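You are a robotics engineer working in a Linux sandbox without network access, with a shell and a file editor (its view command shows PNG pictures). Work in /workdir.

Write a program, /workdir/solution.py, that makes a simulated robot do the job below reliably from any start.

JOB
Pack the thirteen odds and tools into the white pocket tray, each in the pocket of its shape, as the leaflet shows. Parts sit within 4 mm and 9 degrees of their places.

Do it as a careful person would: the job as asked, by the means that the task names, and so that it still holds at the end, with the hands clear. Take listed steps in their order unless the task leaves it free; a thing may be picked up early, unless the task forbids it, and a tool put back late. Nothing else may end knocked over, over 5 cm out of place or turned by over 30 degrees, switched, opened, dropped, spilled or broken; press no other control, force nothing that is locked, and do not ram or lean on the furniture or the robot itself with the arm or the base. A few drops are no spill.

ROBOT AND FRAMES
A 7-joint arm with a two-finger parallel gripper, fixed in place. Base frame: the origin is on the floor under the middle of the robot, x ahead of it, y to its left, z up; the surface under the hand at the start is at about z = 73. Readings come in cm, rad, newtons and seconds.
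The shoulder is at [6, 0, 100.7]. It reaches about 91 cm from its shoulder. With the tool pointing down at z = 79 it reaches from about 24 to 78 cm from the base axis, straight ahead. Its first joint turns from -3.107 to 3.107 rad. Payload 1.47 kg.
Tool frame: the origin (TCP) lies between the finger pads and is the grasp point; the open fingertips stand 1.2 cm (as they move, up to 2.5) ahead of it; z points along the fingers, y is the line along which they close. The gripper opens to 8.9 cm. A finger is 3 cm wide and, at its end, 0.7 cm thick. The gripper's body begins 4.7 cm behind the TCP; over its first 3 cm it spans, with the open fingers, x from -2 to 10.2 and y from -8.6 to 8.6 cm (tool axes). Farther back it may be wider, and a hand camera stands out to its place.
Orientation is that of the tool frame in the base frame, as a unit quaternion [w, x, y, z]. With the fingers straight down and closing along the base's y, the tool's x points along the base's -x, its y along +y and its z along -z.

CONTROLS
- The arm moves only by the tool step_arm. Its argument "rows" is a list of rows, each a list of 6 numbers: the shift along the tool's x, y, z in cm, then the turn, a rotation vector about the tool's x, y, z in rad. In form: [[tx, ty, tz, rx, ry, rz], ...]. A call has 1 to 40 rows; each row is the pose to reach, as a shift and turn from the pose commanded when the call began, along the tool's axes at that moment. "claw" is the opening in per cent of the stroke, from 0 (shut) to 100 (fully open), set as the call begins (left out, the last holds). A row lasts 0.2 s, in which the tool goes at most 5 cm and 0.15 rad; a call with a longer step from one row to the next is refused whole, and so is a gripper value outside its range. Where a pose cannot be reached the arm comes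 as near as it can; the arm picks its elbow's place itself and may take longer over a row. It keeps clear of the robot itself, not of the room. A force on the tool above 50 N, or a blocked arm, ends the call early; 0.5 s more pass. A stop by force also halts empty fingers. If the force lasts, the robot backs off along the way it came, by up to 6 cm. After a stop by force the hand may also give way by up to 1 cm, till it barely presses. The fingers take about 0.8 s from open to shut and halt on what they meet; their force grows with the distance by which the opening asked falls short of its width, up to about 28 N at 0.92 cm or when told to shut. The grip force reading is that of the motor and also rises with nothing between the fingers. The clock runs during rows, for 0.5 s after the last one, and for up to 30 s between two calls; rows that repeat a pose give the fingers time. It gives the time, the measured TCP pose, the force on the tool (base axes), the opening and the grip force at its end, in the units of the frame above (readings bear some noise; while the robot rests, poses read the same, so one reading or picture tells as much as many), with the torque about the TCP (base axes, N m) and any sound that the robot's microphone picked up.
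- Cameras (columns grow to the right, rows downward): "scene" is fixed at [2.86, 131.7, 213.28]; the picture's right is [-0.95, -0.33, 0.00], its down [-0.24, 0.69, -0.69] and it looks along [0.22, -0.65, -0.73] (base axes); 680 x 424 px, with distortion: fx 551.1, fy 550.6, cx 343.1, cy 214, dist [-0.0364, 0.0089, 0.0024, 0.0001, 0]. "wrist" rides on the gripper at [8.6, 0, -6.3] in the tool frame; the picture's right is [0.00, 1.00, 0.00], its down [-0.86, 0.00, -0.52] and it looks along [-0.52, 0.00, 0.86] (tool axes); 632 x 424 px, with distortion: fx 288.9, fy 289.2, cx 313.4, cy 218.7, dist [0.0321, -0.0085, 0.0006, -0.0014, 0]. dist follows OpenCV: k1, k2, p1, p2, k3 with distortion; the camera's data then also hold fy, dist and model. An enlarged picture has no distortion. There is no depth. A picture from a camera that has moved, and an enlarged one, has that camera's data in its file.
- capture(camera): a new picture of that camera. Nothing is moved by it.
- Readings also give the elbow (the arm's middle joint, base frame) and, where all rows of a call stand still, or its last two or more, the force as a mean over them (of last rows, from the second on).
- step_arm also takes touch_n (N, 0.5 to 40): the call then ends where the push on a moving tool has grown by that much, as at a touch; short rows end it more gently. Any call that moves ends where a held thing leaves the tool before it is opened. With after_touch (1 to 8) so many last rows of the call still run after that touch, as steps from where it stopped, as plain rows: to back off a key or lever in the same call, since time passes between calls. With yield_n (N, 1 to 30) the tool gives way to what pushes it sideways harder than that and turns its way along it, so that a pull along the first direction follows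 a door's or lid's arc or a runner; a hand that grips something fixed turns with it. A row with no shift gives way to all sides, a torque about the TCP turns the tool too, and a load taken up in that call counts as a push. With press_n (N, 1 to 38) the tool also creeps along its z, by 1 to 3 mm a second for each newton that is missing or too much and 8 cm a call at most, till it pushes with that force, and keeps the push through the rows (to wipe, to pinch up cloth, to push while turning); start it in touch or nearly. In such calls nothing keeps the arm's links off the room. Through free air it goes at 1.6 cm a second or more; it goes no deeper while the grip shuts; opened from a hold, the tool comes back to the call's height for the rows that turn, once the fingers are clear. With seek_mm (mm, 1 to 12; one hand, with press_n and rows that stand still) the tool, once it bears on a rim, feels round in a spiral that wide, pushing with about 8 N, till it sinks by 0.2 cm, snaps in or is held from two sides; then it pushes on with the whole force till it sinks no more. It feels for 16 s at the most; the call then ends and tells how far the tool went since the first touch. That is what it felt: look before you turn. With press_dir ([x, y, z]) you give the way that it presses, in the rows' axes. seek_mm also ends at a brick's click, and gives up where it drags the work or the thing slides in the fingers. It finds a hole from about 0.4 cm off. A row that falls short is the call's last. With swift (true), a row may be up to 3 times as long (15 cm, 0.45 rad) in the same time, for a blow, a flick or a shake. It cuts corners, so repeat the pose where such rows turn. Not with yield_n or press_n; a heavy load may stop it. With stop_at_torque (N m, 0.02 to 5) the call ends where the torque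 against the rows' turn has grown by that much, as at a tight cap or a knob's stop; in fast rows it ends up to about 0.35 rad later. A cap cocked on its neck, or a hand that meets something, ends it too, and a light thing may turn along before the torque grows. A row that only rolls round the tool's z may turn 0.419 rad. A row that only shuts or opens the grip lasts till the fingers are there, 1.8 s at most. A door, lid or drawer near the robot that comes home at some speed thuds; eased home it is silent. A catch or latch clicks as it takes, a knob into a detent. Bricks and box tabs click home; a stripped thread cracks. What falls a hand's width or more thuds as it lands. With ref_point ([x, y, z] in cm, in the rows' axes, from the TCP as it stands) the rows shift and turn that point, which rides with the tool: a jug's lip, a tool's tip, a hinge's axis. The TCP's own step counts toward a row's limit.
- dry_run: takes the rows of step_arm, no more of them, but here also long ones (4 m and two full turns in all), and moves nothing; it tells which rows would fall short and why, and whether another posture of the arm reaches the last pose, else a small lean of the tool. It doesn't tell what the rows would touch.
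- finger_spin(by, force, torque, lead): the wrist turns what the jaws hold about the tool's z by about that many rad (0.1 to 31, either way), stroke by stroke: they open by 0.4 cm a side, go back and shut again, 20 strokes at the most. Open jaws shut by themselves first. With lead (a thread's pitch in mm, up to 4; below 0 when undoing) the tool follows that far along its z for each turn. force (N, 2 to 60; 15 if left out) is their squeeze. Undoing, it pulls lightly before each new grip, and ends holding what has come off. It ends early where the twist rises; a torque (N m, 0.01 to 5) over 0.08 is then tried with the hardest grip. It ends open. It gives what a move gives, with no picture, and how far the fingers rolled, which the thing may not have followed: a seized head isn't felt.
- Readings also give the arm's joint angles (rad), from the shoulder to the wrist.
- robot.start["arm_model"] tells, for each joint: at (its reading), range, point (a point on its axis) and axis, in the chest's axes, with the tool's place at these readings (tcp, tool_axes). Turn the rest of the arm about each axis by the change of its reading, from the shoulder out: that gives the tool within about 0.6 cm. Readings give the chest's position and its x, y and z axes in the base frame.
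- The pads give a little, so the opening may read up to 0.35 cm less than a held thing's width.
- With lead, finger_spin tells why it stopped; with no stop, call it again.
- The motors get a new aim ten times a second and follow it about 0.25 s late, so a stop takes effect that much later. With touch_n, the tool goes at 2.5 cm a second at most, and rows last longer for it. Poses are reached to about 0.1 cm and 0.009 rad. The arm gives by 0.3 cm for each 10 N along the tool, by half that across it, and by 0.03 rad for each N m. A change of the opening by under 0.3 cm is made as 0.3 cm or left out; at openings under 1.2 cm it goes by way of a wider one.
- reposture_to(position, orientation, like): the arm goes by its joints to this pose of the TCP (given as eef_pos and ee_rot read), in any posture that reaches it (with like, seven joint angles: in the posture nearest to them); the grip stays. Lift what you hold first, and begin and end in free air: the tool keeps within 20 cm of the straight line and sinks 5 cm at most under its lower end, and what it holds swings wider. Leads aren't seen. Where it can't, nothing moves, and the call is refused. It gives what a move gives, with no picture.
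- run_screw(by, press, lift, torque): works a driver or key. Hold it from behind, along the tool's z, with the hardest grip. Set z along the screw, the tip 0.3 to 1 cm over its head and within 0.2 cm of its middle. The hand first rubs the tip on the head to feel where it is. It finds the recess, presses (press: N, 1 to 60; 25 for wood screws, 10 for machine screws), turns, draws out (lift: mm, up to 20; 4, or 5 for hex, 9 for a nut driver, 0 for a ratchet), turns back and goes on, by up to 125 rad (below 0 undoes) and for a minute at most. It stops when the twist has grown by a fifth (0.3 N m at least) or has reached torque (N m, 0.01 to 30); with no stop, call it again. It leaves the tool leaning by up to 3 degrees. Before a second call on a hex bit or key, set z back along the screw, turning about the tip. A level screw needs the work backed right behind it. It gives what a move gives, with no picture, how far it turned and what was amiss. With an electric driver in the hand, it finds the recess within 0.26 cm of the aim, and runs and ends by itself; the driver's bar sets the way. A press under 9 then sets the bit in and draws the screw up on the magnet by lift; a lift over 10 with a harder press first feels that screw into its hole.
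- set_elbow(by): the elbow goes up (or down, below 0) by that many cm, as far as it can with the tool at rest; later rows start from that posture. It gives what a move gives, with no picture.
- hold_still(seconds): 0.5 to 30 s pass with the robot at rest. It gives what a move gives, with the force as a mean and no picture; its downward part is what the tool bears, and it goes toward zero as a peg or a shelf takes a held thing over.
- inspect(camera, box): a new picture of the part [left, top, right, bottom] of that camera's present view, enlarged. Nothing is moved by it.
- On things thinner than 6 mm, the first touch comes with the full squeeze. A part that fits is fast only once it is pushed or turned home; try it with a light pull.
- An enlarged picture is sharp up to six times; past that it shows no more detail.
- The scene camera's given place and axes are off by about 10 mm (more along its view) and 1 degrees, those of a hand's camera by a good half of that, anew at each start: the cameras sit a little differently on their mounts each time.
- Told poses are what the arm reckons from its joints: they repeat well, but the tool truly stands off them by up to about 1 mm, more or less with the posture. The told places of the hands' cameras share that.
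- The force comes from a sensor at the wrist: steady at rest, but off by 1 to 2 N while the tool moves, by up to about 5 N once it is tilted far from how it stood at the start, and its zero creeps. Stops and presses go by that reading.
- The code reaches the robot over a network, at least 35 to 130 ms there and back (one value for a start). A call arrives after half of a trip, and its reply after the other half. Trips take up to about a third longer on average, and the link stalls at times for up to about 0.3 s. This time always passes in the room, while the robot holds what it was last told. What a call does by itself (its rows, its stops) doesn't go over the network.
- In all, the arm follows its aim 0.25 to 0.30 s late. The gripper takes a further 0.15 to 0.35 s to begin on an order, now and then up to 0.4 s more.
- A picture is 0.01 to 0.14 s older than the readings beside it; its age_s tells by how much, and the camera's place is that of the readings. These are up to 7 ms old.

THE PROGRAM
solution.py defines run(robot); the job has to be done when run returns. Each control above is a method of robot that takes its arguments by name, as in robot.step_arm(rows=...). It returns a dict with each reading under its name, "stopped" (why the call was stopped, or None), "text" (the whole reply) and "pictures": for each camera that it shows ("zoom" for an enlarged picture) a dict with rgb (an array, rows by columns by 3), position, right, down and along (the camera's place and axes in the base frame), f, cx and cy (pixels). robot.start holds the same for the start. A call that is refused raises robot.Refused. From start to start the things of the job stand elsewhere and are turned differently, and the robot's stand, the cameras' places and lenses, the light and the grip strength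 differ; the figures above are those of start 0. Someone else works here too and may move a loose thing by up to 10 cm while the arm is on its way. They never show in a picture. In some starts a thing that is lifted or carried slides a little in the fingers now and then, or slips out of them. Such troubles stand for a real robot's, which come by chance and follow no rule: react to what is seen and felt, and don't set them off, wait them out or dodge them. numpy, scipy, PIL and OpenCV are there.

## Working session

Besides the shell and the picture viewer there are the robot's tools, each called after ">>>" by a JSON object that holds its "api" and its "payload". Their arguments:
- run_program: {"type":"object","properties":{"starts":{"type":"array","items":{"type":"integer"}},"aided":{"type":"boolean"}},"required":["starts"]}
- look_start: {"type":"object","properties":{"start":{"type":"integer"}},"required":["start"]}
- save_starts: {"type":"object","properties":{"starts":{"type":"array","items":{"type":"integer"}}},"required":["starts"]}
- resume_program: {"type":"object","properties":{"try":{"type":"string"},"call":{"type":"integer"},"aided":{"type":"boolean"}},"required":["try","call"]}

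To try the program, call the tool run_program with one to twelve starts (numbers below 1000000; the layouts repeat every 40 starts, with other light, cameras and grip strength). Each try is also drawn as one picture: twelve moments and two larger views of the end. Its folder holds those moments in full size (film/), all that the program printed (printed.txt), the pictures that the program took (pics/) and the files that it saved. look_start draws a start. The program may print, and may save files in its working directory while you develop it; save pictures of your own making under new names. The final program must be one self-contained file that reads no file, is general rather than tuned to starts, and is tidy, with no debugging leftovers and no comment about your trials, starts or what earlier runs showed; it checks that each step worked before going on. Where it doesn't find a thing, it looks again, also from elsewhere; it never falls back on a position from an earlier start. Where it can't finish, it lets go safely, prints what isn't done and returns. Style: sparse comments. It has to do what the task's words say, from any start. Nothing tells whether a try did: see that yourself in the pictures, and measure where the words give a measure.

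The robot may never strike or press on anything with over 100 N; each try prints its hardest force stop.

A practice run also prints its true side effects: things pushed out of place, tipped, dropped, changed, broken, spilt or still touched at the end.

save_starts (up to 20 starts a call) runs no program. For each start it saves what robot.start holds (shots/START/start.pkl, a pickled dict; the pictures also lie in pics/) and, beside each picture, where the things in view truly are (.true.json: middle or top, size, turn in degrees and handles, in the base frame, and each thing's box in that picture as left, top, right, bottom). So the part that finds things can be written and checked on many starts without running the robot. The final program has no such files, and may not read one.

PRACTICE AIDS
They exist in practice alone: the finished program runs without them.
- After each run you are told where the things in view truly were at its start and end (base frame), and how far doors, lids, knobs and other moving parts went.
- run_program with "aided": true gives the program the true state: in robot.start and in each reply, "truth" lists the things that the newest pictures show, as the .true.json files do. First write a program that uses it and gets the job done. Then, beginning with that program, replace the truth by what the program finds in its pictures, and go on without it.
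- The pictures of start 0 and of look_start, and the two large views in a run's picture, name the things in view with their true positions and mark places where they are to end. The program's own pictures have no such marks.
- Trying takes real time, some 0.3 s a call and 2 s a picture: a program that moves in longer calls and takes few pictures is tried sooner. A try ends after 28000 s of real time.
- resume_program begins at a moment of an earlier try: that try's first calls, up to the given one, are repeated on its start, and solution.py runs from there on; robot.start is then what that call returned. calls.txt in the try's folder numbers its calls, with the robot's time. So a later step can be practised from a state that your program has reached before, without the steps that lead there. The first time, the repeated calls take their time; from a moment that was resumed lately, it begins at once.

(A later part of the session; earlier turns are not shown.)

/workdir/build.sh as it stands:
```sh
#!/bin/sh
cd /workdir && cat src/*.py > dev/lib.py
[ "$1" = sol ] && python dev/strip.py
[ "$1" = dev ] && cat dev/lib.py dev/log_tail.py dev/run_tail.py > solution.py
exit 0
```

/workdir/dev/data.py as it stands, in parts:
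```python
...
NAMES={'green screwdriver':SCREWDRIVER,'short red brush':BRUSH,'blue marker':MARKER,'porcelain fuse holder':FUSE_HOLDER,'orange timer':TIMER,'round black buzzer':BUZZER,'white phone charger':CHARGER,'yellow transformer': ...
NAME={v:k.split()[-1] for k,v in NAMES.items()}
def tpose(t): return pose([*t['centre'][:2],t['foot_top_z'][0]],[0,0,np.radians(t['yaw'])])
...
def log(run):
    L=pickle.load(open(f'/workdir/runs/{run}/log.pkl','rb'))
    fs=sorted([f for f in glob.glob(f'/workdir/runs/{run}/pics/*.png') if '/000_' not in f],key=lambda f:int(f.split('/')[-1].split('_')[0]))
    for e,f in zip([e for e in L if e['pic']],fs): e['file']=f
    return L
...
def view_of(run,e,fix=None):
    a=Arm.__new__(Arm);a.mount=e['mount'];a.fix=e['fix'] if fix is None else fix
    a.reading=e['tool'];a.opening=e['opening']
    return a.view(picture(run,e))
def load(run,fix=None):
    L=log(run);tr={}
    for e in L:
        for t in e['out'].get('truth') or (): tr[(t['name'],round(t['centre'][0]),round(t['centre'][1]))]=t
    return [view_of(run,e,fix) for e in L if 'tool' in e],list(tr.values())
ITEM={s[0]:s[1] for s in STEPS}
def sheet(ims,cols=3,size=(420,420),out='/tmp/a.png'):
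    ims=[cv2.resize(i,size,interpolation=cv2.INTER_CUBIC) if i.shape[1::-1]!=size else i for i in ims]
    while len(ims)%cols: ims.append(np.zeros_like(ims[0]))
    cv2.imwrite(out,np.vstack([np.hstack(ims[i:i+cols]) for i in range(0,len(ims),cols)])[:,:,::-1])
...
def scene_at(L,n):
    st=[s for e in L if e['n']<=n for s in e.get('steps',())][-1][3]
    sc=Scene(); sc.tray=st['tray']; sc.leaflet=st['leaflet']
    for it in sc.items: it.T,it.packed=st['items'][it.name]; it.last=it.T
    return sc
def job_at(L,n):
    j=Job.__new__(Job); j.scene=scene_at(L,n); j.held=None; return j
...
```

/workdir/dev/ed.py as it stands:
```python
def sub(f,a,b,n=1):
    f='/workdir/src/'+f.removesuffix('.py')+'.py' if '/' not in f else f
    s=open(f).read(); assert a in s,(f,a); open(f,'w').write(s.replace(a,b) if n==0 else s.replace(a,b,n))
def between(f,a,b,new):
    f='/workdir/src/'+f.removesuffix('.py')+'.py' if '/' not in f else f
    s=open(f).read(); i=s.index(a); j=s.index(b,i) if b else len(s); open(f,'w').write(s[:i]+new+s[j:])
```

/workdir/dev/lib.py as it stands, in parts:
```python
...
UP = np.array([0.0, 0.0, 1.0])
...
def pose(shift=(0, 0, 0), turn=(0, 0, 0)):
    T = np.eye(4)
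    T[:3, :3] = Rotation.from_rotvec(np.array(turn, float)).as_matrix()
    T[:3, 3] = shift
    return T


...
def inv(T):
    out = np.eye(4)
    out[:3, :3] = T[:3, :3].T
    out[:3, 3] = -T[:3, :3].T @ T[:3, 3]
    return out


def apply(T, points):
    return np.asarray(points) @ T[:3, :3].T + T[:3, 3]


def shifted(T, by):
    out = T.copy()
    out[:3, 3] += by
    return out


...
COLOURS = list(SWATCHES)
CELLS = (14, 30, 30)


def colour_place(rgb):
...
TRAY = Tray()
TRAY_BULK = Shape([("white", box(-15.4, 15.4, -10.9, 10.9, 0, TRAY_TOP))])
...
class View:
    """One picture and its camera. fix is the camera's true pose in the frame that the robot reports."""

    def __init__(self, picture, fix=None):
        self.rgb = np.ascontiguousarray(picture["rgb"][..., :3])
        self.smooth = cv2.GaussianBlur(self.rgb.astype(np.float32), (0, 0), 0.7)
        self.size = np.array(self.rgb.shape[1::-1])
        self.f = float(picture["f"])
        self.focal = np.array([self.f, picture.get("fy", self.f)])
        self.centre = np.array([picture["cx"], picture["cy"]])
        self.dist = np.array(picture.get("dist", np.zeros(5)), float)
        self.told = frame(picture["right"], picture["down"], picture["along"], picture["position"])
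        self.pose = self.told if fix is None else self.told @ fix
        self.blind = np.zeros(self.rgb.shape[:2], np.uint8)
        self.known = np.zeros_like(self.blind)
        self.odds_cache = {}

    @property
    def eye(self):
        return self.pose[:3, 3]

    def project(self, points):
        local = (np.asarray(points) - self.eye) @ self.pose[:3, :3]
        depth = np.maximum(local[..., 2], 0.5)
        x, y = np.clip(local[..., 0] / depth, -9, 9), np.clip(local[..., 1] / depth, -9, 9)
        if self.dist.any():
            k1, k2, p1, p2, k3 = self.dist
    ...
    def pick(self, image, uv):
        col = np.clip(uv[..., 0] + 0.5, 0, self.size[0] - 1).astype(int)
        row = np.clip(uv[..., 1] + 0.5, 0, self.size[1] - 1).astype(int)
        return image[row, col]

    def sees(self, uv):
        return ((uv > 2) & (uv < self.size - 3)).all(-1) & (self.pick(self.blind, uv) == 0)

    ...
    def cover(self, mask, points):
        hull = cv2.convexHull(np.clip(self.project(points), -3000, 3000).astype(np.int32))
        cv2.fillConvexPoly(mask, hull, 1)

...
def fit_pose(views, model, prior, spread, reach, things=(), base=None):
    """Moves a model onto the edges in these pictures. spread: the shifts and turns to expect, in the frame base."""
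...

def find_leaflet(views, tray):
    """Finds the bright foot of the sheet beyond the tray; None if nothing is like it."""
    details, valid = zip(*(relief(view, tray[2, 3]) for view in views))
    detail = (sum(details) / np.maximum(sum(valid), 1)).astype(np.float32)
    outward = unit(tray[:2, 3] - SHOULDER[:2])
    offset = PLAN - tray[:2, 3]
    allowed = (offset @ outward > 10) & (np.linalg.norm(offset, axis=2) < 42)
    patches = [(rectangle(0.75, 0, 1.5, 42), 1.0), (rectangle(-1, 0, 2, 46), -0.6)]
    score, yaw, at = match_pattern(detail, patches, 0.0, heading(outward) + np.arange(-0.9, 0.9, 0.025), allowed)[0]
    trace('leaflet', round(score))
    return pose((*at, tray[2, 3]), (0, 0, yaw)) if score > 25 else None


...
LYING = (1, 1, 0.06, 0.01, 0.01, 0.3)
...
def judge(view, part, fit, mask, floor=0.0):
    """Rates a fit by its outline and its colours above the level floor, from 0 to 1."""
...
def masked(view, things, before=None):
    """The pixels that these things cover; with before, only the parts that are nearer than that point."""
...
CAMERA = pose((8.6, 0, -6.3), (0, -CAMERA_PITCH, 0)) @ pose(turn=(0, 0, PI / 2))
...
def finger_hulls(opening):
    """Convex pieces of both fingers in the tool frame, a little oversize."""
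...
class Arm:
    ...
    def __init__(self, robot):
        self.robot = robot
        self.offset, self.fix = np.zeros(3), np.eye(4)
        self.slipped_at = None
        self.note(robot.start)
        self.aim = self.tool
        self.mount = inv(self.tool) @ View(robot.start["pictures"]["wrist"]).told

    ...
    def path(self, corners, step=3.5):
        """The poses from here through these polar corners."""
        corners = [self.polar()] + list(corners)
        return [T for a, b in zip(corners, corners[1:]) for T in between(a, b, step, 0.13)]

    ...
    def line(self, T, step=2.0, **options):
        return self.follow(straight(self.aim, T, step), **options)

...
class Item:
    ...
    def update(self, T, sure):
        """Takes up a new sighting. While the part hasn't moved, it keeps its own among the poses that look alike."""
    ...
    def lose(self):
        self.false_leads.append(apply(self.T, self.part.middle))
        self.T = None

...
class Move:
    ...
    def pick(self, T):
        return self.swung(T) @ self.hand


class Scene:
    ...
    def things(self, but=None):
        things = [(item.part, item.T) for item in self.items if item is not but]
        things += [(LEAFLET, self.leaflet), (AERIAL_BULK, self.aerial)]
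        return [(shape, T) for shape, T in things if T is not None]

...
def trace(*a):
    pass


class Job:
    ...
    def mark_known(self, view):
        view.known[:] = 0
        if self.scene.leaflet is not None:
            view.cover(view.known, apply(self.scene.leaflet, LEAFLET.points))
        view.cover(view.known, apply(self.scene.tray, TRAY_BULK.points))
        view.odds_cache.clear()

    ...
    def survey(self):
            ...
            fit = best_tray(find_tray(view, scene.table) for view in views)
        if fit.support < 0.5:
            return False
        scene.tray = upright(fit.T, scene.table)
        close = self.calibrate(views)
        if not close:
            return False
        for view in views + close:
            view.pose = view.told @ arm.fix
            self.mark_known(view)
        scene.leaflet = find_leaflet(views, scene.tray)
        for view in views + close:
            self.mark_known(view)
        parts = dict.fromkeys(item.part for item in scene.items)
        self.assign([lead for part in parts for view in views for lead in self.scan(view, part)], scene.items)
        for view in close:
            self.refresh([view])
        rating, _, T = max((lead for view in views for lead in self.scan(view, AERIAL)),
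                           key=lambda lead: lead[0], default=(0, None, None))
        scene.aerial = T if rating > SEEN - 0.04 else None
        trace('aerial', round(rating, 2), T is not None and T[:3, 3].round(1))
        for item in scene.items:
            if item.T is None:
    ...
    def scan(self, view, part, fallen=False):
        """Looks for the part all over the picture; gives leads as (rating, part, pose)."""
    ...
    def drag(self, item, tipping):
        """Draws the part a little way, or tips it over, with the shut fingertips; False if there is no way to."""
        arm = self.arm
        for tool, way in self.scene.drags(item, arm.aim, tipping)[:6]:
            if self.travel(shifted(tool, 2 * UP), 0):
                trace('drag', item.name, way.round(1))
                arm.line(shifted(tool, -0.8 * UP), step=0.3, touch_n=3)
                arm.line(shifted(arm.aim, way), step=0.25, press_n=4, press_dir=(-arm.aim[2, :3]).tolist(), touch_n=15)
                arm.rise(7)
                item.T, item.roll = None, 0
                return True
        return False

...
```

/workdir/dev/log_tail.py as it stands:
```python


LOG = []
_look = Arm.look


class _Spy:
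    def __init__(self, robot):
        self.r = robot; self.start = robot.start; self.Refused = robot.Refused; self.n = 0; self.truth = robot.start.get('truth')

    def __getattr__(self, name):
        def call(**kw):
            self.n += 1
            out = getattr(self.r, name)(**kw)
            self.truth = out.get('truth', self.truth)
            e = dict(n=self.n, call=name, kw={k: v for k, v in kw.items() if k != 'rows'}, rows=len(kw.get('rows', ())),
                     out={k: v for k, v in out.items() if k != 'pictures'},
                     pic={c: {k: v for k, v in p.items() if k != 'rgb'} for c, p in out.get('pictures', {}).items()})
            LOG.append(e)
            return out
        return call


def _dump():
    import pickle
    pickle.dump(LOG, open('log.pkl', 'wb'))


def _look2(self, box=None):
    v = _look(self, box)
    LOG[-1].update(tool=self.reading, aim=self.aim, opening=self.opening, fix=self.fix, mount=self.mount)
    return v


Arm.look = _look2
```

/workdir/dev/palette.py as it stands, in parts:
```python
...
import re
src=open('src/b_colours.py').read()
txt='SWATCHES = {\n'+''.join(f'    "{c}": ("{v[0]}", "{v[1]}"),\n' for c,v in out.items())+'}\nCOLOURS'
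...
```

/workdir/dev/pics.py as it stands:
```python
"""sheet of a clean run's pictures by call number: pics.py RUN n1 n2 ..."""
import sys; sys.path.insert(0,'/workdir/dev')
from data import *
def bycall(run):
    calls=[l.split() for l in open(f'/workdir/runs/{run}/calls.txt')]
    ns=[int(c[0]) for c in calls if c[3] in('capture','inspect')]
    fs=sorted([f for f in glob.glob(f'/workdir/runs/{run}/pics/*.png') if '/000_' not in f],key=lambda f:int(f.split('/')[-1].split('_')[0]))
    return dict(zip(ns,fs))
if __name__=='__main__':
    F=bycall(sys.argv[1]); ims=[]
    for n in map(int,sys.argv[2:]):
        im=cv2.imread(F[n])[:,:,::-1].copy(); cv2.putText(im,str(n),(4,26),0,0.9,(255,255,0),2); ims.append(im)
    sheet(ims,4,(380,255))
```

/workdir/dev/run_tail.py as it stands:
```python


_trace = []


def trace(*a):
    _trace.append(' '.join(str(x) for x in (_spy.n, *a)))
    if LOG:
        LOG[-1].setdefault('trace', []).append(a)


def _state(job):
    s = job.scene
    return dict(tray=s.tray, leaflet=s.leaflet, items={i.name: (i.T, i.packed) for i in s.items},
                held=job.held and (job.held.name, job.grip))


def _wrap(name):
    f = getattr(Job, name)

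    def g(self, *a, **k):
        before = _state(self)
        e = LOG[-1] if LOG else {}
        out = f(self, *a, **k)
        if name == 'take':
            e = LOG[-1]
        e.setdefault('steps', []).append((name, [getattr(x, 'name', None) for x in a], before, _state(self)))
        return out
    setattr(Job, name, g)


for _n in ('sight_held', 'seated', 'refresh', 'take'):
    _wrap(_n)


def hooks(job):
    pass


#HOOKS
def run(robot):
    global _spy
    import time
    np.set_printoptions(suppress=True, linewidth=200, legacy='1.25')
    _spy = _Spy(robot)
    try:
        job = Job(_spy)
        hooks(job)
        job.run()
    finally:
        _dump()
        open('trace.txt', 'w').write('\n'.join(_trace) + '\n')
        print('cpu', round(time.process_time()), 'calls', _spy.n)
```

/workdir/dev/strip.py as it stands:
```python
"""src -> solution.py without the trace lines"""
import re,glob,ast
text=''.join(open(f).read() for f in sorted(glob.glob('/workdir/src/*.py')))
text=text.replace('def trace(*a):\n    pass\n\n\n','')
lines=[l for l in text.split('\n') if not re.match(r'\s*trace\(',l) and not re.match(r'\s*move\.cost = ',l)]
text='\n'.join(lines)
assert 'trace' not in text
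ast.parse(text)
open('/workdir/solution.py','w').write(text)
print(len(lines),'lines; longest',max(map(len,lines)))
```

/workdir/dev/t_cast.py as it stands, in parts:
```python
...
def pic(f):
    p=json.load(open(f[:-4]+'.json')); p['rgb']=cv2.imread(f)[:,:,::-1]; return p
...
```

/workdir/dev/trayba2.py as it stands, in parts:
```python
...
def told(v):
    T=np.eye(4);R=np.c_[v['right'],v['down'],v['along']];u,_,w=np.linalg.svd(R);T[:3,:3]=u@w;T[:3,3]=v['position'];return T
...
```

```bash
cd /workdir && head -48 runs/051_start328/trace.txt | cut -c1-130; grep "sight buzzer\|sight timer" runs/051_start328/trace.txt | head -6 | cut -c1-130; cat dev/surveys.py; sed -n 1,72p src/c_zfind.py
```

```text
27 calibrated [0.8  0.04 0.2 ] [43.46 35.15 72.94] [0.02 0.02 0.04 0.03 0.05 0.03 0.04 0.03 0.02 0.03 0.05 0.03]
27 leaflet 74
27 found battery 0.79 [19.3 33.  75.3] [-0.  0.  1.]
27 found transformer 0.76 [75.6 25.  74.7] [ 0. -0.  1.]
27 found bottle 0.76 [42.7 60.7 76.3] [0. 0. 1.]
27 found fuse holder 0.75 [53.3  9.2 74.1] [ 0. -0.  1.]
27 found first capacitor 0.62 [30.9 23.6 75. ] [-0.  0.  1.]
27 found second capacitor 0.61 [12.1 46.2 75.1] [-0. -0.  1.]
27 found marker 0.61 [53.8 47.9 73.9] [-0. -0.  1.]
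27 found brush 0.57 [68.5 13.2 73.7] [-0.  0.  1.]
27 found screwdriver 0.52 [24.9 55.1 74.2] [-0. -0.  1.]
27 found timer 0.43 [64.3 36.9 74.5] [0. 0. 1.]
27 found motor 0.39 [33.1 60.9 75.5] [0. 0. 1.]
27 sight marker (0.46, 0.57, 0.7, array([-0.03,  0.03,  0.02]))
27 sight timer (0.41, 0.83, 1.0, array([-0.05,  0.03, -0.02]))
27 aerial 0.39 [ 2.9 62.8 72.9]
51 found buzzer 0.22 [15.  76.9 74. ] [-0. -0.  1.]
54 found charger 0.59 [15.3 52.7 74.3] [-0.  0.  1.]
56 move screwdriver True 4.0 (0, 0) [ 1.28 60.12 76.31 -0.   -0.    0.92] [ 0.96 43.78 77.18 -0.    0.    1.4 ]
59 sight screwdriver (0.48, 0.84, 1.0, array([-0.02, -0.04,  0.05]))
59 sight charger (0.36, 0.77, 1.0, array([ 0.03, -0.06,  0.01]))
59 sight motor (0.45, 0.8, 1.0, array([ 0.02, -0.12,  0.02]))
59 roll [0.5 0.5 0.5 0.5 0.4 0.4 0.4 0.4 0.5 0.5 0.5 0.5 0.5]
61 sight screwdriver (0.65, 0.81, 1.0, array([-0.03,  0.04,  0.09]))
61 sight charger (0.14, 0.7, 0.99, array([-0.01, -0.01, -0.01]))
61 sight motor (0.27, 0.67, 0.89, array([ 0.06,  0.  , -0.  ]))
63 down True [ 0.01  0.05 -0.02]
64 gripped 2.41 2.4
65 in hand 0.62 166 [-0.03  0.03  0.04] [ 0.001  0.001 -0.002]
65 inward screwdriver [ 2.1 -2.1  0. ]
70 held 0.61
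70 line up 0.07 0.96
72 held 0.63
72 line up 0.06 0.95
74 lowered 0.02 False to seat 0.64 [0.02 0.03]
80 seated screwdriver 0.7 [-0.04  0.03  0.14]
82 move brush True 3.6 (0, 0) [ 0.22 65.23 76.33  0.    0.    0.59] [ 0.57 48.47 77.86 -0.   -0.   -1.36]
85 sight brush (0.23, 0.68, 1.0, array([-0.17, -0.02,  0.  ]))
119 found brush 0.63 [68.5 13.4 73.7] [-0. -0.  1.]
120 move brush True 2.7 (0, 0) [ 0.22 65.26 76.32 -0.   -0.    0.58] [ 0.57 48.43 77.86 -0.   -0.   -1.36]
123 sight brush (0.55, 0.69, 1.0, array([-0.18, -0.21,  0.01]))
125 sight brush (0.51, 0.63, 1.0, array([0.13, 0.1 , 0.09]))
127 down True [ 0.03 -0.01  0.01]
128 gripped 2.58 2.6
129 in hand 0.67 166 [0.02 0.02 0.04] [-0.001  0.    -0.002]
132 held 0.45
132   slid 0.56 [-0.07  0.01 -0.23] [ 0.     0.046 -0.001]
132 line up 0.06 0.96
27 sight timer (0.41, 0.83, 1.0, array([-0.05,  0.03, -0.02]))
195 sight timer (0.39, 0.84, 1.0, array([ 0.05, -0.04,  0.04]))
199 sight timer (0.66, 0.82, 1.0, array([0.04, 0.01, 0.02]))
201 sight timer (0.68, 0.85, 1.0, array([-0.04, -0.02, -0.04]))
224 sight buzzer (0.16, 0.34, 1.0, array([ 0.15, -1.67,  2.  ]))
265 sight buzzer (0.13, 0.4, 1.0, array([-1.09, -0.14, -0.81]))
import sys; sys.path.insert(0,'/workdir/dev')
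from data import *
import os
def surveys(limit=99):
    seen=set()
    for run in sorted(os.listdir('runs'),reverse=True):
        if not os.path.exists(f'runs/{run}/log.pkl') or int(run[:3])<13 or 'start' not in run: continue
        s=int(run.split('start')[1].split('_')[0])
        if s in seen or len(seen)>=limit: continue
        try:
            L=log(run); E=[e for e in L if 'tool' in e]
            n=[e['n'] for e in L if any(st[0]=='refresh' for st in e.get('steps',()))][0]
            sc=scene_at(L,n); fix=at(L,E[14]['n'])['fix']
        except Exception as x: continue
        seen.add(s); tr={}
        for e in E[:12]:
            for t in e['out'].get('truth') or (): tr[(t['name'],round(t['centre'][0]),round(t['centre'][1]))]=t
        yield s,sc,[view_of(run,e,fix) for e in E[:8]],list(tr.values())


# ---------------------------------------------------------------- finding parts

PER_CM = 3.0
LYING = (1, 1, 0.06, 0.01, 0.01, 0.3)
ASKEW = (0.6, 0.6, 0.6, 0.25, 0.25, 0.25)
SEATED = (0.1, 0.1, 0.05, 0.005, 0.005, 0.03)
UPRIGHT = ((0, 0, 0),)


@functools.lru_cache(None)
def top_layers(part, tumble):
    """The part from above: for each material its colour, its height and a fine mask."""
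    T = part.resting(tumble, np.zeros(3))
    half = int((part.radius + 1.2) * PER_CM)
    steps = np.arange(-3 * half - 1, 3 * half + 2) / (3 * PER_CM)
    spots = np.dstack([*np.meshgrid(steps, steps), np.zeros((len(steps),) * 2)]).reshape(-1, 3)
    t, solid = part.cast(apply(inv(T), 200 * UP), (spots - 200 * UP) @ T[:3, :3])
    colour = np.where(np.isfinite(t), part.colours[solid], -1)
    return [(c, np.median(200 * (1 - t[colour == c])), np.float32(colour == c).reshape(len(steps), -1))
            for c in set(colour) - {-1} if (colour == c).sum() > 20]


def edge_field(image):
    """How surely an edge runs through each pixel, as two maps: a vector at twice the edge's angle."""
    dx, dy = (np.atleast_3d(cv2.Sobel(image, -1, *order)) for order in ((1, 0), (0, 1)))
    field = ((dx + 1j * dy) ** 2).mean(2)
    field /= np.abs(field) + 300
    return np.float32([field.real, field.imag])


@functools.lru_cache(None)
def top_patterns(part, tumble, yaw, by_edges):
    layers = top_layers(part, tumble)
    total = sum(mask.sum() ** 0.3 for _, _, mask in layers)
    patterns = []
    for _, _, mask in layers:
        size = len(mask)
        turned = cv2.warpAffine(mask, cv2.getRotationMatrix2D((size // 2,) * 2, -np.degrees(yaw), 1), (size, size))
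        small = cv2.resize(turned, (size // 3,) * 2, interpolation=cv2.INTER_AREA)
        around = np.maximum(cv2.GaussianBlur(small, (0, 0), 0.6 * PER_CM) - small, 0)
        edges = edge_field(15 * small)
        pattern = edges / np.hypot(*edges).sum() if by_edges else [small / small.sum() - 0.5 * around / around.sum()]
        patterns += [layer * mask.sum() ** 0.3 / total for layer in pattern]
    return patterns


def sightings(view, part, level, tumble, centre, radius, mask, by_edges=False):
    """Where the picture, seen from above, is most like the part's top in its colours or its edges: (score, pose)."""
    low, high = centre[:2] - radius - part.radius - 1, centre[:2] + radius + part.radius + 1
    x, y = np.meshgrid(*(np.arange(a, b, 1 / PER_CM) for a, b in zip(low, high)))
    maps = []
    for colour, height, _ in top_layers(part, tumble):
        uv = view.project(np.dstack([x, y, np.full_like(x, level + height)]))
        layers = edge_field(view.sample(uv)) if by_edges else [view.sample(uv, view.odds(colour, 1)[view.cells])]
        maps += [layer * (view.sees(uv) & (view.pick(mask, uv) == 0)) for layer in layers]
    turns = 1 if any(tumble) else part.turns
    step = PI / (40 if part.radius > 7 else 20 if part.radius > 5 else 12)
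    yaws = np.arange(0, 2 * PI / turns - 0.01, step) if turns else [0.0]
    scores = np.array([sum(cv2.filter2D(layer, -1, pattern)
                           for layer, pattern in zip(maps, top_patterns(part, tumble, yaw, by_edges))) for yaw in yaws])
    best = scores.max(0) * (np.hypot(x - centre[0], y - centre[1]) < radius)
    peaks = np.argwhere((best == maximum_filter(best, 7)) & (best > 0.3))
    lying = part.resting(tumble, np.zeros(3))
    return [(best[p], pose((x[p], y[p], level), (0, 0, yaws[scores[:, p[0], p[1]].argmax()])) @ lying)
            for p in sorted(map(tuple, peaks), key=lambda p: -best[p])[:8]]


def colour_votes(view, part, T, shifts, mask, floor=0.0):
    """For each shift in the picture and each point of the part's near side: the odds of its colour there."""
    points, normals, colour = part.surface
```

```bash
cd /workdir && cat > /tmp/t.py <<'EOF'
import sys; sys.path.insert(0,'/workdir/dev')
from t_cast import *
from pics import bycall
run='050_start328'; F=bycall(run); fix=[e for e in log('051_start328') if 'fix' in e][-1]['fix']
A=pose((43.46,35.15,72.94),(0,0,np.radians(-45))); B=pose((44.96,36.65,72.94),(0,0,np.radians(-48)))
last=None
for n,f in F.items():
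    if 'wrist' not in f or n<28: continue
    v=View(pic(f),fix)
    for h in finger_hulls(8.9): v.cover(v.blind,apply(v.told@inv(CAMERA),h))
    a,b=(fit_pose([v],TRAY,T,(0.1,0.1,0.05,0.004,0.004,0.01),0.25) for T in (A,B))
    if max(a.support,b.support)>0.45 and min(a.seen,b.seen)>100:
        now='A' if a.support>b.support else 'B'
        if now!=last: print(n,now,round(a.support,2),round(b.support,2),'previous clear view',prev if last else None)
        last=now; prev=n
EOF
python /tmp/t.py
```

```text
30 A 0.98 0.06 previous clear view None
813 B 0.08 0.88 previous clear view 804
```

```bash
cd /workdir && sed -n '795,822p' runs/050_start328/calls.txt | tr '\n' ';'; python - <<'EOF'
import sys; sys.path.insert(0,'/workdir/dev')
from t_cast import *
from pics import bycall
F=bycall('050_start328'); ns=[n for n in F if 786<=n<=822]
ims=[]
for n in ns:
    p=pic(F[n]); T=View(p).told@inv(CAMERA); print(n,T[:3,3].round(1),T[:3,2].round(2))
    im=p['rgb'].copy(); cv2.putText(im,str(n),(4,26),0,0.9,(255,255,0),2); ims.append(im)
sheet(ims,4,(380,255))
EOF
```

```text
795 1349.8 s capture;796 1349.9 s dry_run;797 1352.0 s step_arm;798 1352.1 s capture;799 1354.0 s dry_run;800 1357.0 s step_arm;801 1357.1 s capture;802 1357.3 s dry_run;803 1359.3 s step_arm;804 1359.5 s capture;805 1362.1 s dry_run;806 1365.8 s step_arm;807 1368.7 s step_arm;808 1372.6 s step_arm;809 1374.8 s step_arm;810 1375.8 s set_elbow;811 1375.9 s dry_run;812 1379.8 s step_arm;813 1379.9 s capture;814 1380.1 s dry_run;815 1382.3 s step_arm;816 1382.4 s capture;817 1384.5 s dry_run;818 1387.2 s step_arm;819 1387.3 s capture;820 1389.2 s dry_run;821 1389.3 s dry_run;822 1395.0 s step_arm;788 [ 47.6  -6.1 102.1] [ 0.24 -0.04 -0.97]
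791 [ 41.   14.8 102. ] [ 0.13  0.06 -0.99]
795 [42.1 38.4 84.4] [ 0.05  0.29 -0.96]
798 [47.9 32.9 84.4] [ 0.05  0.29 -0.96]
801 [42.  39.3 86.9] [ 0.18  0.2  -0.96]
804 [47.9 33.9 87. ] [ 0.18  0.2  -0.96]
813 [42.  39.4 97.7] [ 0.17  0.19 -0.97]
816 [43.5 35.1 96.9] [ 0.19  0.18 -0.97]
819 [32.  37.1 98. ] [ 0.15  0.21 -0.97]
```

View /tmp/a.png

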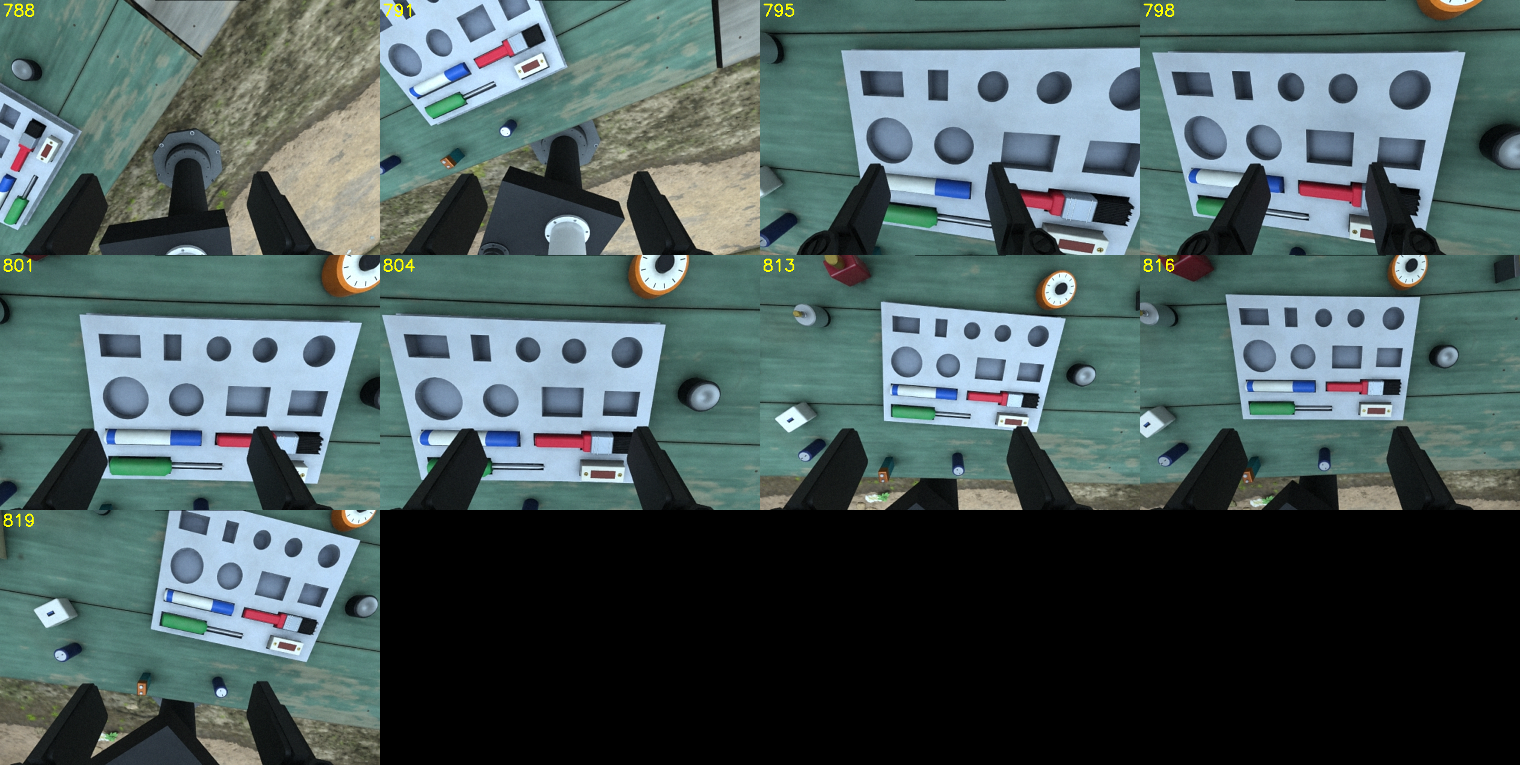

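```bash
cd /workdir && python - <<'EOF'
import sys; sys.path.insert(0,'dev')
from data import *
import collections
# drags in the logs: did the first lowering touch, and how far below the planned height?
for f in sorted(glob.glob('runs/0[2-5]*/log.pkl')):
    L=pickle.load(open(f,'rb'))
    for i,e in enumerate(L):
        for t in e.get('trace',()):
            if t[0]=='drag' and i+2<len(L):
                z=[x['out']['eef_pos'][2] for x in L[i:i+3] if 'eef_pos' in x['out']]
                rate=[u[2][0] for x in L[max(0,i-12):i+1] for u in x.get('trace',()) if u[0]=='sight' and u[1]==t[1] and u[2]]
                print(f[5:-8],e['n'],t[1],'len',np.linalg.norm(t[2]).round(1),'touch',bool(L[i+1]['out'].get('stopped')),'below plan',np.round(z[0]-2-np.array(z[1:]),2),'rating',rate[-1:])
EOF
grep -n "View(" src/*.py dev/data.py | cut -c1-160; grep -n "\.smooth\|view.rgb" src/*.py | cut -c1-140; sed -n 18,29p src/c_wtable.py
```

```text
020_start28 34 screwdriver len 2.1 touch True below plan [0.39 1.64] rating [0.45]
020_start28 51 screwdriver len 2.1 touch True below plan [0.31 1.61] rating [np.float64(0.46)]
021_start28 33 screwdriver len 2.1 touch True below plan [0.18 1.03] rating [0.45]
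022_start28 33 screwdriver len 2.1 touch True below plan [0.   0.83] rating [0.4]
022_start28 49 screwdriver len 2.1 touch True below plan [0.04 0.89] rating [0.48]
022_start28 101 screwdriver len 2.1 touch True below plan [0.08 1.33] rating [np.float64(0.42)]
022_start28 117 screwdriver len 2.1 touch True below plan [-0.1   1.27] rating [np.float64(0.34)]
022_start28 169 screwdriver len 2.1 touch True below plan [0.02 1.05] rating [np.float64(0.39)]
022_start28 221 screwdriver len 2.1 touch True below plan [0.08 0.91] rating [np.float64(0.54)]
022_start28 319 screwdriver len 2.1 touch True below plan [0.   1.04] rating [0.42]
022_start28 335 screwdriver len 2.1 touch True below plan [0.1 0.8] rating [0.42]
022_start28 351 screwdriver len 2.1 touch True below plan [0.2  1.47] rating [np.float64(0.43)]
022_start28 367 screwdriver len 2.1 touch True below plan [-0.02  1.29] rating [np.float64(0.39)]
022_start28 380 screwdriver len 2.1 touch True below plan [0.17 1.38] rating [np.float64(0.42)]
022_start28 393 screwdriver len 2.1 touch True below plan [0.02 1.34] rating [np.float64(0.46)]
023_start19 117 screwdriver len 2.1 touch True below plan [0.21 0.89] rating [np.float64(0.67)]
023_start28 140 screwdriver len 2.1 touch True below plan [0.15 0.69] rating [np.float64(0.49)]
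023_start36 53 screwdriver len 2.1 touch True below plan [0.13 0.62] rating [np.float64(0.74)]
023_start36 68 screwdriver len 2.1 touch True below plan [0.04 0.52] rating [np.float64(0.53)]
038_start150 2137 fuse holder len 3.5 touch False below plan [0.78 0.99] rating [0.54]
043_start115 83 screwdriver len 2.1 touch True below plan [0.18 1.12] rating [np.float64(0.75)]
043_start115 98 screwdriver len 2.1 touch True below plan [-0.03  0.6 ] rating [np.float64(0.74)]
043_start44 82 screwdriver len 2.1 touch True below plan [0.19 1.33] rating [np.float64(0.75)]
043_start44 97 screwdriver len 2.1 touch True below plan [0.02 0.95] rating [np.float64(0.57)]
043_start65 84 screwdriver len 2.1 touch True below plan [-0.13  0.57] rating [np.float64(0.52)]
043_start74 53 screwdriver len 3.5 touch True below plan [0.3  0.31] rating [np.float64(0.69)]
src/d_arm.py:72:        self.mount = inv(self.tool) @ View(robot.start["pictures"]["wrist"]).told
src/d_arm.py:160:        view = View(picture, self.fix)
src/f_job.py:127:        start = [View(picture) for picture in self.robot.start["pictures"].values()]
dev/data.py:18:        w=View(v,fix)
dev/data.py:27:    return [(View(v,pose(he[:3],he[3:6])),v['truth']) for v in pickle.load(open('/workdir/dev/views0.pkl','rb')) if v['name'] in NAMES]
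src/c_vision.py:10:        self.smooth = cv2.GaussianBlur(self.rgb.astype(np.float32), (0, 0), 0.7)
src/c_vision.py:54:        return cv2.remap(self.smooth if image is None else image, uv[..., 0], uv[..., 1], cv2.INTER_LINEAR,
src/c_vision.py:77:        return colour_cell(self.smooth).astype(np.int16)
def ground_plan(view, z):
    """The picture as seen from above on the level z, and where it is valid."""
    uv = view.project(np.dstack([PLAN, np.full(PLAN.shape[:2], z)]))
    return view.sample(uv), view.sees(uv) & (view.pick(view.known, uv) == 0)


def relief(view, z):
    rgb, valid = ground_plan(view, z)
    grey = np.log(rgb.min(2) + 25)
    return np.clip(grey - cv2.GaussianBlur(grey, (0, 0), 4), -0.25, 0.25) * valid, valid
```

```bash
cd /workdir && python - <<'EOF'
import sys; sys.path.insert(0,'dev')
from ed import *
sub('f_job','''                arm.line(shifted(tool, -0.8 * UP), step=0.3, touch_n=3)
                arm.line(shifted(arm.aim, way), step=0.25, press_n=4, press_dir=(-arm.aim[2, :3]).tolist(), touch_n=15)
''','''                if arm.line(shifted(tool, -0.8 * UP), step=0.3, touch_n=3):
                    item.lose()  # the fingertips met nothing
                else:
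                    down = (-arm.aim[2, :3]).tolist()
                    arm.line(shifted(arm.aim, way), step=0.25, press_n=4, press_dir=down, touch_n=15)
''')
sub('c_vision','''    def __init__(self, picture, fix=None):''','''    def __init__(self, picture, fix=None, gain=1.0):''')
sub('c_vision','''        self.smooth = cv2.GaussianBlur(self.rgb.astype(np.float32), (0, 0), 0.7)
''','''        self.balance(gain)
''')
sub('c_vision','''    @property
    def eye(self):''','''    def balance(self, gain):
        """Scales the colour channels; one that is at its limit stays the brightest."""
        rgb = self.rgb * np.float32(gain)
        self.smooth = cv2.GaussianBlur(np.where(self.rgb > 252, rgb.max(2, keepdims=True), rgb), (0, 0), 0.7)

    @property
    def eye(self):''')
sub('c_wtable','''def find_leaflet(''','''def white_balance(views, tray):
    """The gains of the colour channels that make the tray's top white."""
    top = apply(tray, TRAY.points + 0.45 * TRAY.across)
    rgb = np.vstack([view.pick(view.rgb, uv[view.sees(uv)]) for view in views for uv in [view.project(top)]]) + 1.0
    rgb = rgb[rgb.max(1) <= max(250, np.percentile(rgb.max(1), 20))]
    return WHITE / np.median(rgb / rgb.mean(1, keepdims=True), axis=0)


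def find_leaflet(''')
sub('b_colours','CELLS = (14, 30, 30)\n','CELLS = (14, 30, 30)\nWHITE = np.array([0.992, 0.994, 1.014])\n')
sub('d_arm','self.offset, self.fix = np.zeros(3), np.eye(4)','self.offset, self.fix, self.gain = np.zeros(3), np.eye(4), np.ones(3)')
sub('d_arm','View(picture, self.fix)','View(picture, self.fix, self.gain)')
sub('f_job','''            view.pose = view.told @ arm.fix
            self.mark_known(view)
''','''            view.pose = view.told @ arm.fix
        arm.gain = white_balance(views + close, scene.tray)
        trace('gain', arm.gain.round(3))
        for view in views + close:
            view.balance(arm.gain)
            self.mark_known(view)
''')
sub('/workdir/dev/data.py',"a.fix=e['fix'] if fix is None else fix","a.fix=e['fix'] if fix is None else fix;a.gain=e.get('gain',np.ones(3))")
sub('/workdir/dev/log_tail.py',"fix=self.fix,","fix=self.fix, gain=self.gain,")
EOF
./build.sh && cat > dev/t_bal.py <<'EOF'
"""ratings of true and false leads in the survey, and of near sightings, by colour treatment"""
import sys,os; sys.path.insert(0,'/workdir/dev')
from data import *
from multiprocessing import Pool
def runs():
    R={}
    for run in sorted(os.listdir('runs')):
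        if int(run[:3])>=24 and run.split('start')[-1].isdigit() and os.path.exists(f'runs/{run}/log.pkl'):
            R[int(run.split('start')[1])]=run
    return list(R.values())
def prepare(run):
    L=log(run); E=[e for e in L if 'tool' in e]
    ns=[e['n'] for e in L if any(st[0]=='refresh' for st in e.get('steps',()))]
    if not ns or len(E)<30 or not any(t[0]=='calibrated' for e in L[:45] for t in e.get('trace',())): return None
    sc=scene_at(L,ns[0]); fix=E[14]['fix']; tr={}
    for e in E[:12]:
        for t in e['out'].get('truth') or (): tr[(t['name'],round(t['centre'][0]),round(t['centre'][1]))]=t
    if not tr: return None
    views=[view_of(run,e,fix) for e in E[:12]]
    return L,sc,views,[(NAMES[t['name']],tpose(t)) for t in tr.values() if t['name'] in NAMES],white_balance(views,sc.tray)
def near(run,L,gain):
    out=[]
    for e in L:
        for name,args,before,after in e.get('steps',()):
            if name=='refresh' and len(args)>1 and args[1] and 'tool' in e and e['call']=='capture':
                part=ITEM[args[1]]; T=after['items'][args[1]][0]
                ts=[t for t in e['out'].get('truth') or () if NAMES.get(t['name']) is part and t['tilt']<3 and np.linalg.norm(np.array(t['centre'])-e['tool'][:3,3])<16 and t['foot_top_z'][0]<73.3]
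                if not ts: continue
                v=view_of(run,e); v.balance(gain); j=job_at(L,e['n']); j.mark_known(v)
                it=[i for i in j.scene.items if i.name==args[1]][0]; things=j.scene.things(it)+[(TRAY_BULK,j.scene.tray)]
                fit=fit_pose([v],part,tpose(ts[0]),LYING,0.4,things)
                judge(v,part,fit,masked(v,things,apply(fit.T,part.middle)))
                if fit.visible>0.5: out.append((NAME[part],fit.rating))
    return out
def one(a):
    run,modes=a; p=prepare(run)
    if not p: return None
    L,sc,views,true,gain=p; R={}
    j=Job.__new__(Job); j.scene=sc
    for it in sc.items: it.T=None
    for mode in modes:
        g=np.ones(3) if mode=='raw' else gain*float(mode.lstrip('n'))
        far={}
        for P in set(ITEM.values()) if mode[0]!='n' else ():
            if not far:
                for v in views[:8]: v.balance(g); v.__dict__.pop('cells',None); j.mark_known(v)
            leads=[l for v in views[:8] for l in j.scan(v,P)]
            mids=[(Q,apply(T,Q.middle)) for Q,T in true]
            good=[max([r for r,_,T in leads if np.linalg.norm(apply(T,P.middle)-m)<1],default=0) for Q,m in mids if Q is P]
            bad=max([r for r,_,T in leads if all(np.linalg.norm(apply(T,P.middle)-m)>2 for Q,m in mids if Q is P) and np.linalg.norm((T-sc.tray)[:2,3])<62],default=0)
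            if good: far[NAME[P]]=(min(good),bad)
        R[mode]=far,near(run,L,g)
    return run,gain,R
if __name__=='__main__':
    rs=runs()
    with Pool(2) as p: res=[x for x in p.imap(one,[(r,sys.argv[2:]) for r in rs]) if x]
    pickle.dump(res,open(sys.argv[1],'wb'))
EOF
cat > dev/t_bal_show.py <<'EOF'
import sys,pickle,numpy as np
res={}
for f in sys.argv[1:]:
    for run,g,R in pickle.load(open(f,'rb')): res.setdefault(run,{}).update({f[5:-4]+':'+k:v for k,v in R.items()})
modes=list(next(iter(res.values()))); print(len(res),'runs;  far true min/5%/median, false max | near min/5%/median')
names=sorted({n for R in res.values() for m in R.values() for n,_ in m[1]})
for n in names:
    for m in modes:
        far=np.array([R[m][0][n] for R in res.values() if n in R[m][0]]); nr=[r for R in res.values() for k,r in R[m][1] if k==n]
        print(f'{n:12}{m:10}',(' '.join('%.2f'%v for v in (*np.percentile(far[:,0],[0,5,50]),far[:,1].max()))+' beaten %d'%(far[:,1]>far[:,0]).sum()) if len(far) else '','|',' '.join('%.2f'%v for v in np.percentile(nr,[0,5,50])))
EOF
time OMP_NUM_THREADS=1 python - <<'EOF'
import sys; sys.path.insert(0,'dev')
from t_bal import *
print(len(runs()))
run,g,R=one(('051_start328',['raw','1'])); print(g)
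for m in R: print(m,{k:tuple(np.round(v,2).tolist()) for k,v in sorted(R[m][0].items())}); print([(k[:4],round(float(r),2)) for k,r in R[m][1]])
EOF
```

```text
42
[1.147 0.989 0.897]
raw {'battery': (0.79, 0.22), 'bottle': (0.76, 0.0), 'brush': (0.58, 0.07), 'buzzer': (0.0, 0.22), 'capacitor': (0.61, 0.2), 'charger': (0.0, 0.32), 'holder': (0.75, 0.0), 'marker': (0.61, 0.04), 'motor': (0.39, 0.17), 'screwdriver': (0.51, 0.21), 'timer': (0.46, 0.0), 'transformer': (0.77, 0.0)}
[('scre', 0.48), ('scre', 0.42), ('brus', 0.21), ('brus', 0.23), ('brus', 0.15), ('mark', 0.24), ('mark', 0.18), ('hold', 0.57), ('hold', 0.42), ('time', 0.35), ('time', 0.37), ('time', 0.37), ('buzz', 0.07), ('buzz', 0.16), ('char', 0.35), ('char', 0.4), ('char', 0.31), ('char', 0.22), ('tran', 0.63), ('tran', 0.59), ('bott', 0.69), ('bott', 0.62), ('batt', 0.73), ('batt', 0.74), ('batt', 0.69), ('capa', 0.4), ('capa', 0.37), ('capa', 0.3), ('capa', 0.48), ('capa', 0.46), ('capa', 0.43), ('moto', 0.32), ('moto', 0.36), ('moto', 0.3), ('buzz', 0.09)]
1 {'battery': (0.59, 0.06), 'bottle': (0.58, 0.07), 'brush': (0.83, 0.15), 'buzzer': (0.86, 0.28), 'capacitor': (0.8, 0.42), 'charger': (0.89, 0.32), 'holder': (0.92, 0.22), 'marker': (0.87, 0.3), 'motor': (0.67, 0.2), 'screwdriver': (0.83, 0.22), 'timer': (0.7, 0.05), 'transformer': (0.81, 0.13)}
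[('scre', 0.78), ('scre', 0.72), ('brus', 0.71), ('brus', 0.73), ('brus', 0.58), ('mark', 0.92), ('mark', 0.91), ('hold', 0.94), ('hold', 0.87), ('time', 0.82), ('time', 0.79), ('time', 0.81), ('buzz', 0.83), ('buzz', 0.78), ('char', 0.84), ('char', 0.84), ('char', 0.88), ('char', 0.89), ('tran', 0.71), ('tran', 0.76), ('bott', 0.74), ('bott', 0.69), ('batt', 0.68), ('batt', 0.71), ('batt', 0.76), ('capa', 0.9), ('capa', 0.92), ('capa', 0.93), ('capa', 0.91), ('capa', 0.91), ('capa', 0.91), ('moto', 0.61), ('moto', 0.59), ('moto', 0.58), ('buzz', 0.83)]
real	0m51.974s
user	0m51.716s
sys	0m0.180s
```

```bash
cd /workdir && ls && ls dev src && wc -l src/*.py && cat build.sh
```

```text
build.sh
dev
pics
runs
shots
solution.py
src
start0
dev:
a.jpg
a.png
b.jpg
base.py
c.jpg
cast.pkl
collect.py
data.py
drops.py
ed.py
ends.py
ends.txt
fit2.py
fitdims.py
fitted0.pkl
fix008.pkl
he0.pkl
judge.py
leaf.pkl
leaf.png
leaf2.png
lib.py
log_tail.py
mk.py
models.py
mont.py
palette.py
pics.py
run_tail.py
scene0.jpg
scene10.jpg
scene20.jpg
scene30.jpg
seq.py
sol_027.py
sol_035.py
sol_045.py
sol_050.py
strip.py
surveys.py
t.py
t_143.py
t_150.py
t_211.py
t_bal.py
t_bal_show.py
t_cal.py
t_cal2.py
t_cases.py
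t_cast.py
t_clutter.py
t_cost.py
t_cover.py
t_edge.py
t_ends.py
t_find.py
t_held.py
t_inward.py
t_joints.py
t_lying.py
t_margin.py
t_marks.py
t_mem.py
t_pins.py
t_pins_data.py
t_pix.py
t_pix2.py
t_pix3.py
t_plan.py
t_prop.py
t_roll.py
t_roll2.py
t_seated.py
t_seated2.py
t_shown.py
t_sight.py
t_sight2.py
t_sight3.py
t_slide.py
t_slips.py
t_tray.py
t_white.py
t_yaw.py
trayba.py
trayba2.py
views0.pkl
why.py
wrist0.jpg
wrist10.jpg
wrist20.jpg
wrist30.jpg
x_drop.py
x_release.py
x_resume.py
x_roll.py

src:
a_geom.py
b_colours.py
b_models.py
b_parts.py
c_vision.py
c_wtable.py
c_zfind.py
d_arm.py
e_plan.py
f_job.py
   180 src/a_geom.py
    51 src/b_colours.py
    54 src/b_models.py
   117 src/b_parts.py
   200 src/c_vision.py
   119 src/c_wtable.py
   227 src/c_zfind.py
   173 src/d_arm.py
   414 src/e_plan.py
   682 src/f_job.py
  2217 total
#!/bin/sh
cd /workdir && cat src/*.py > dev/lib.py
[ "$1" = sol ] && python dev/strip.py
[ "$1" = dev ] && cat dev/lib.py dev/log_tail.py dev/run_tail.py > solution.py
exit 0
```

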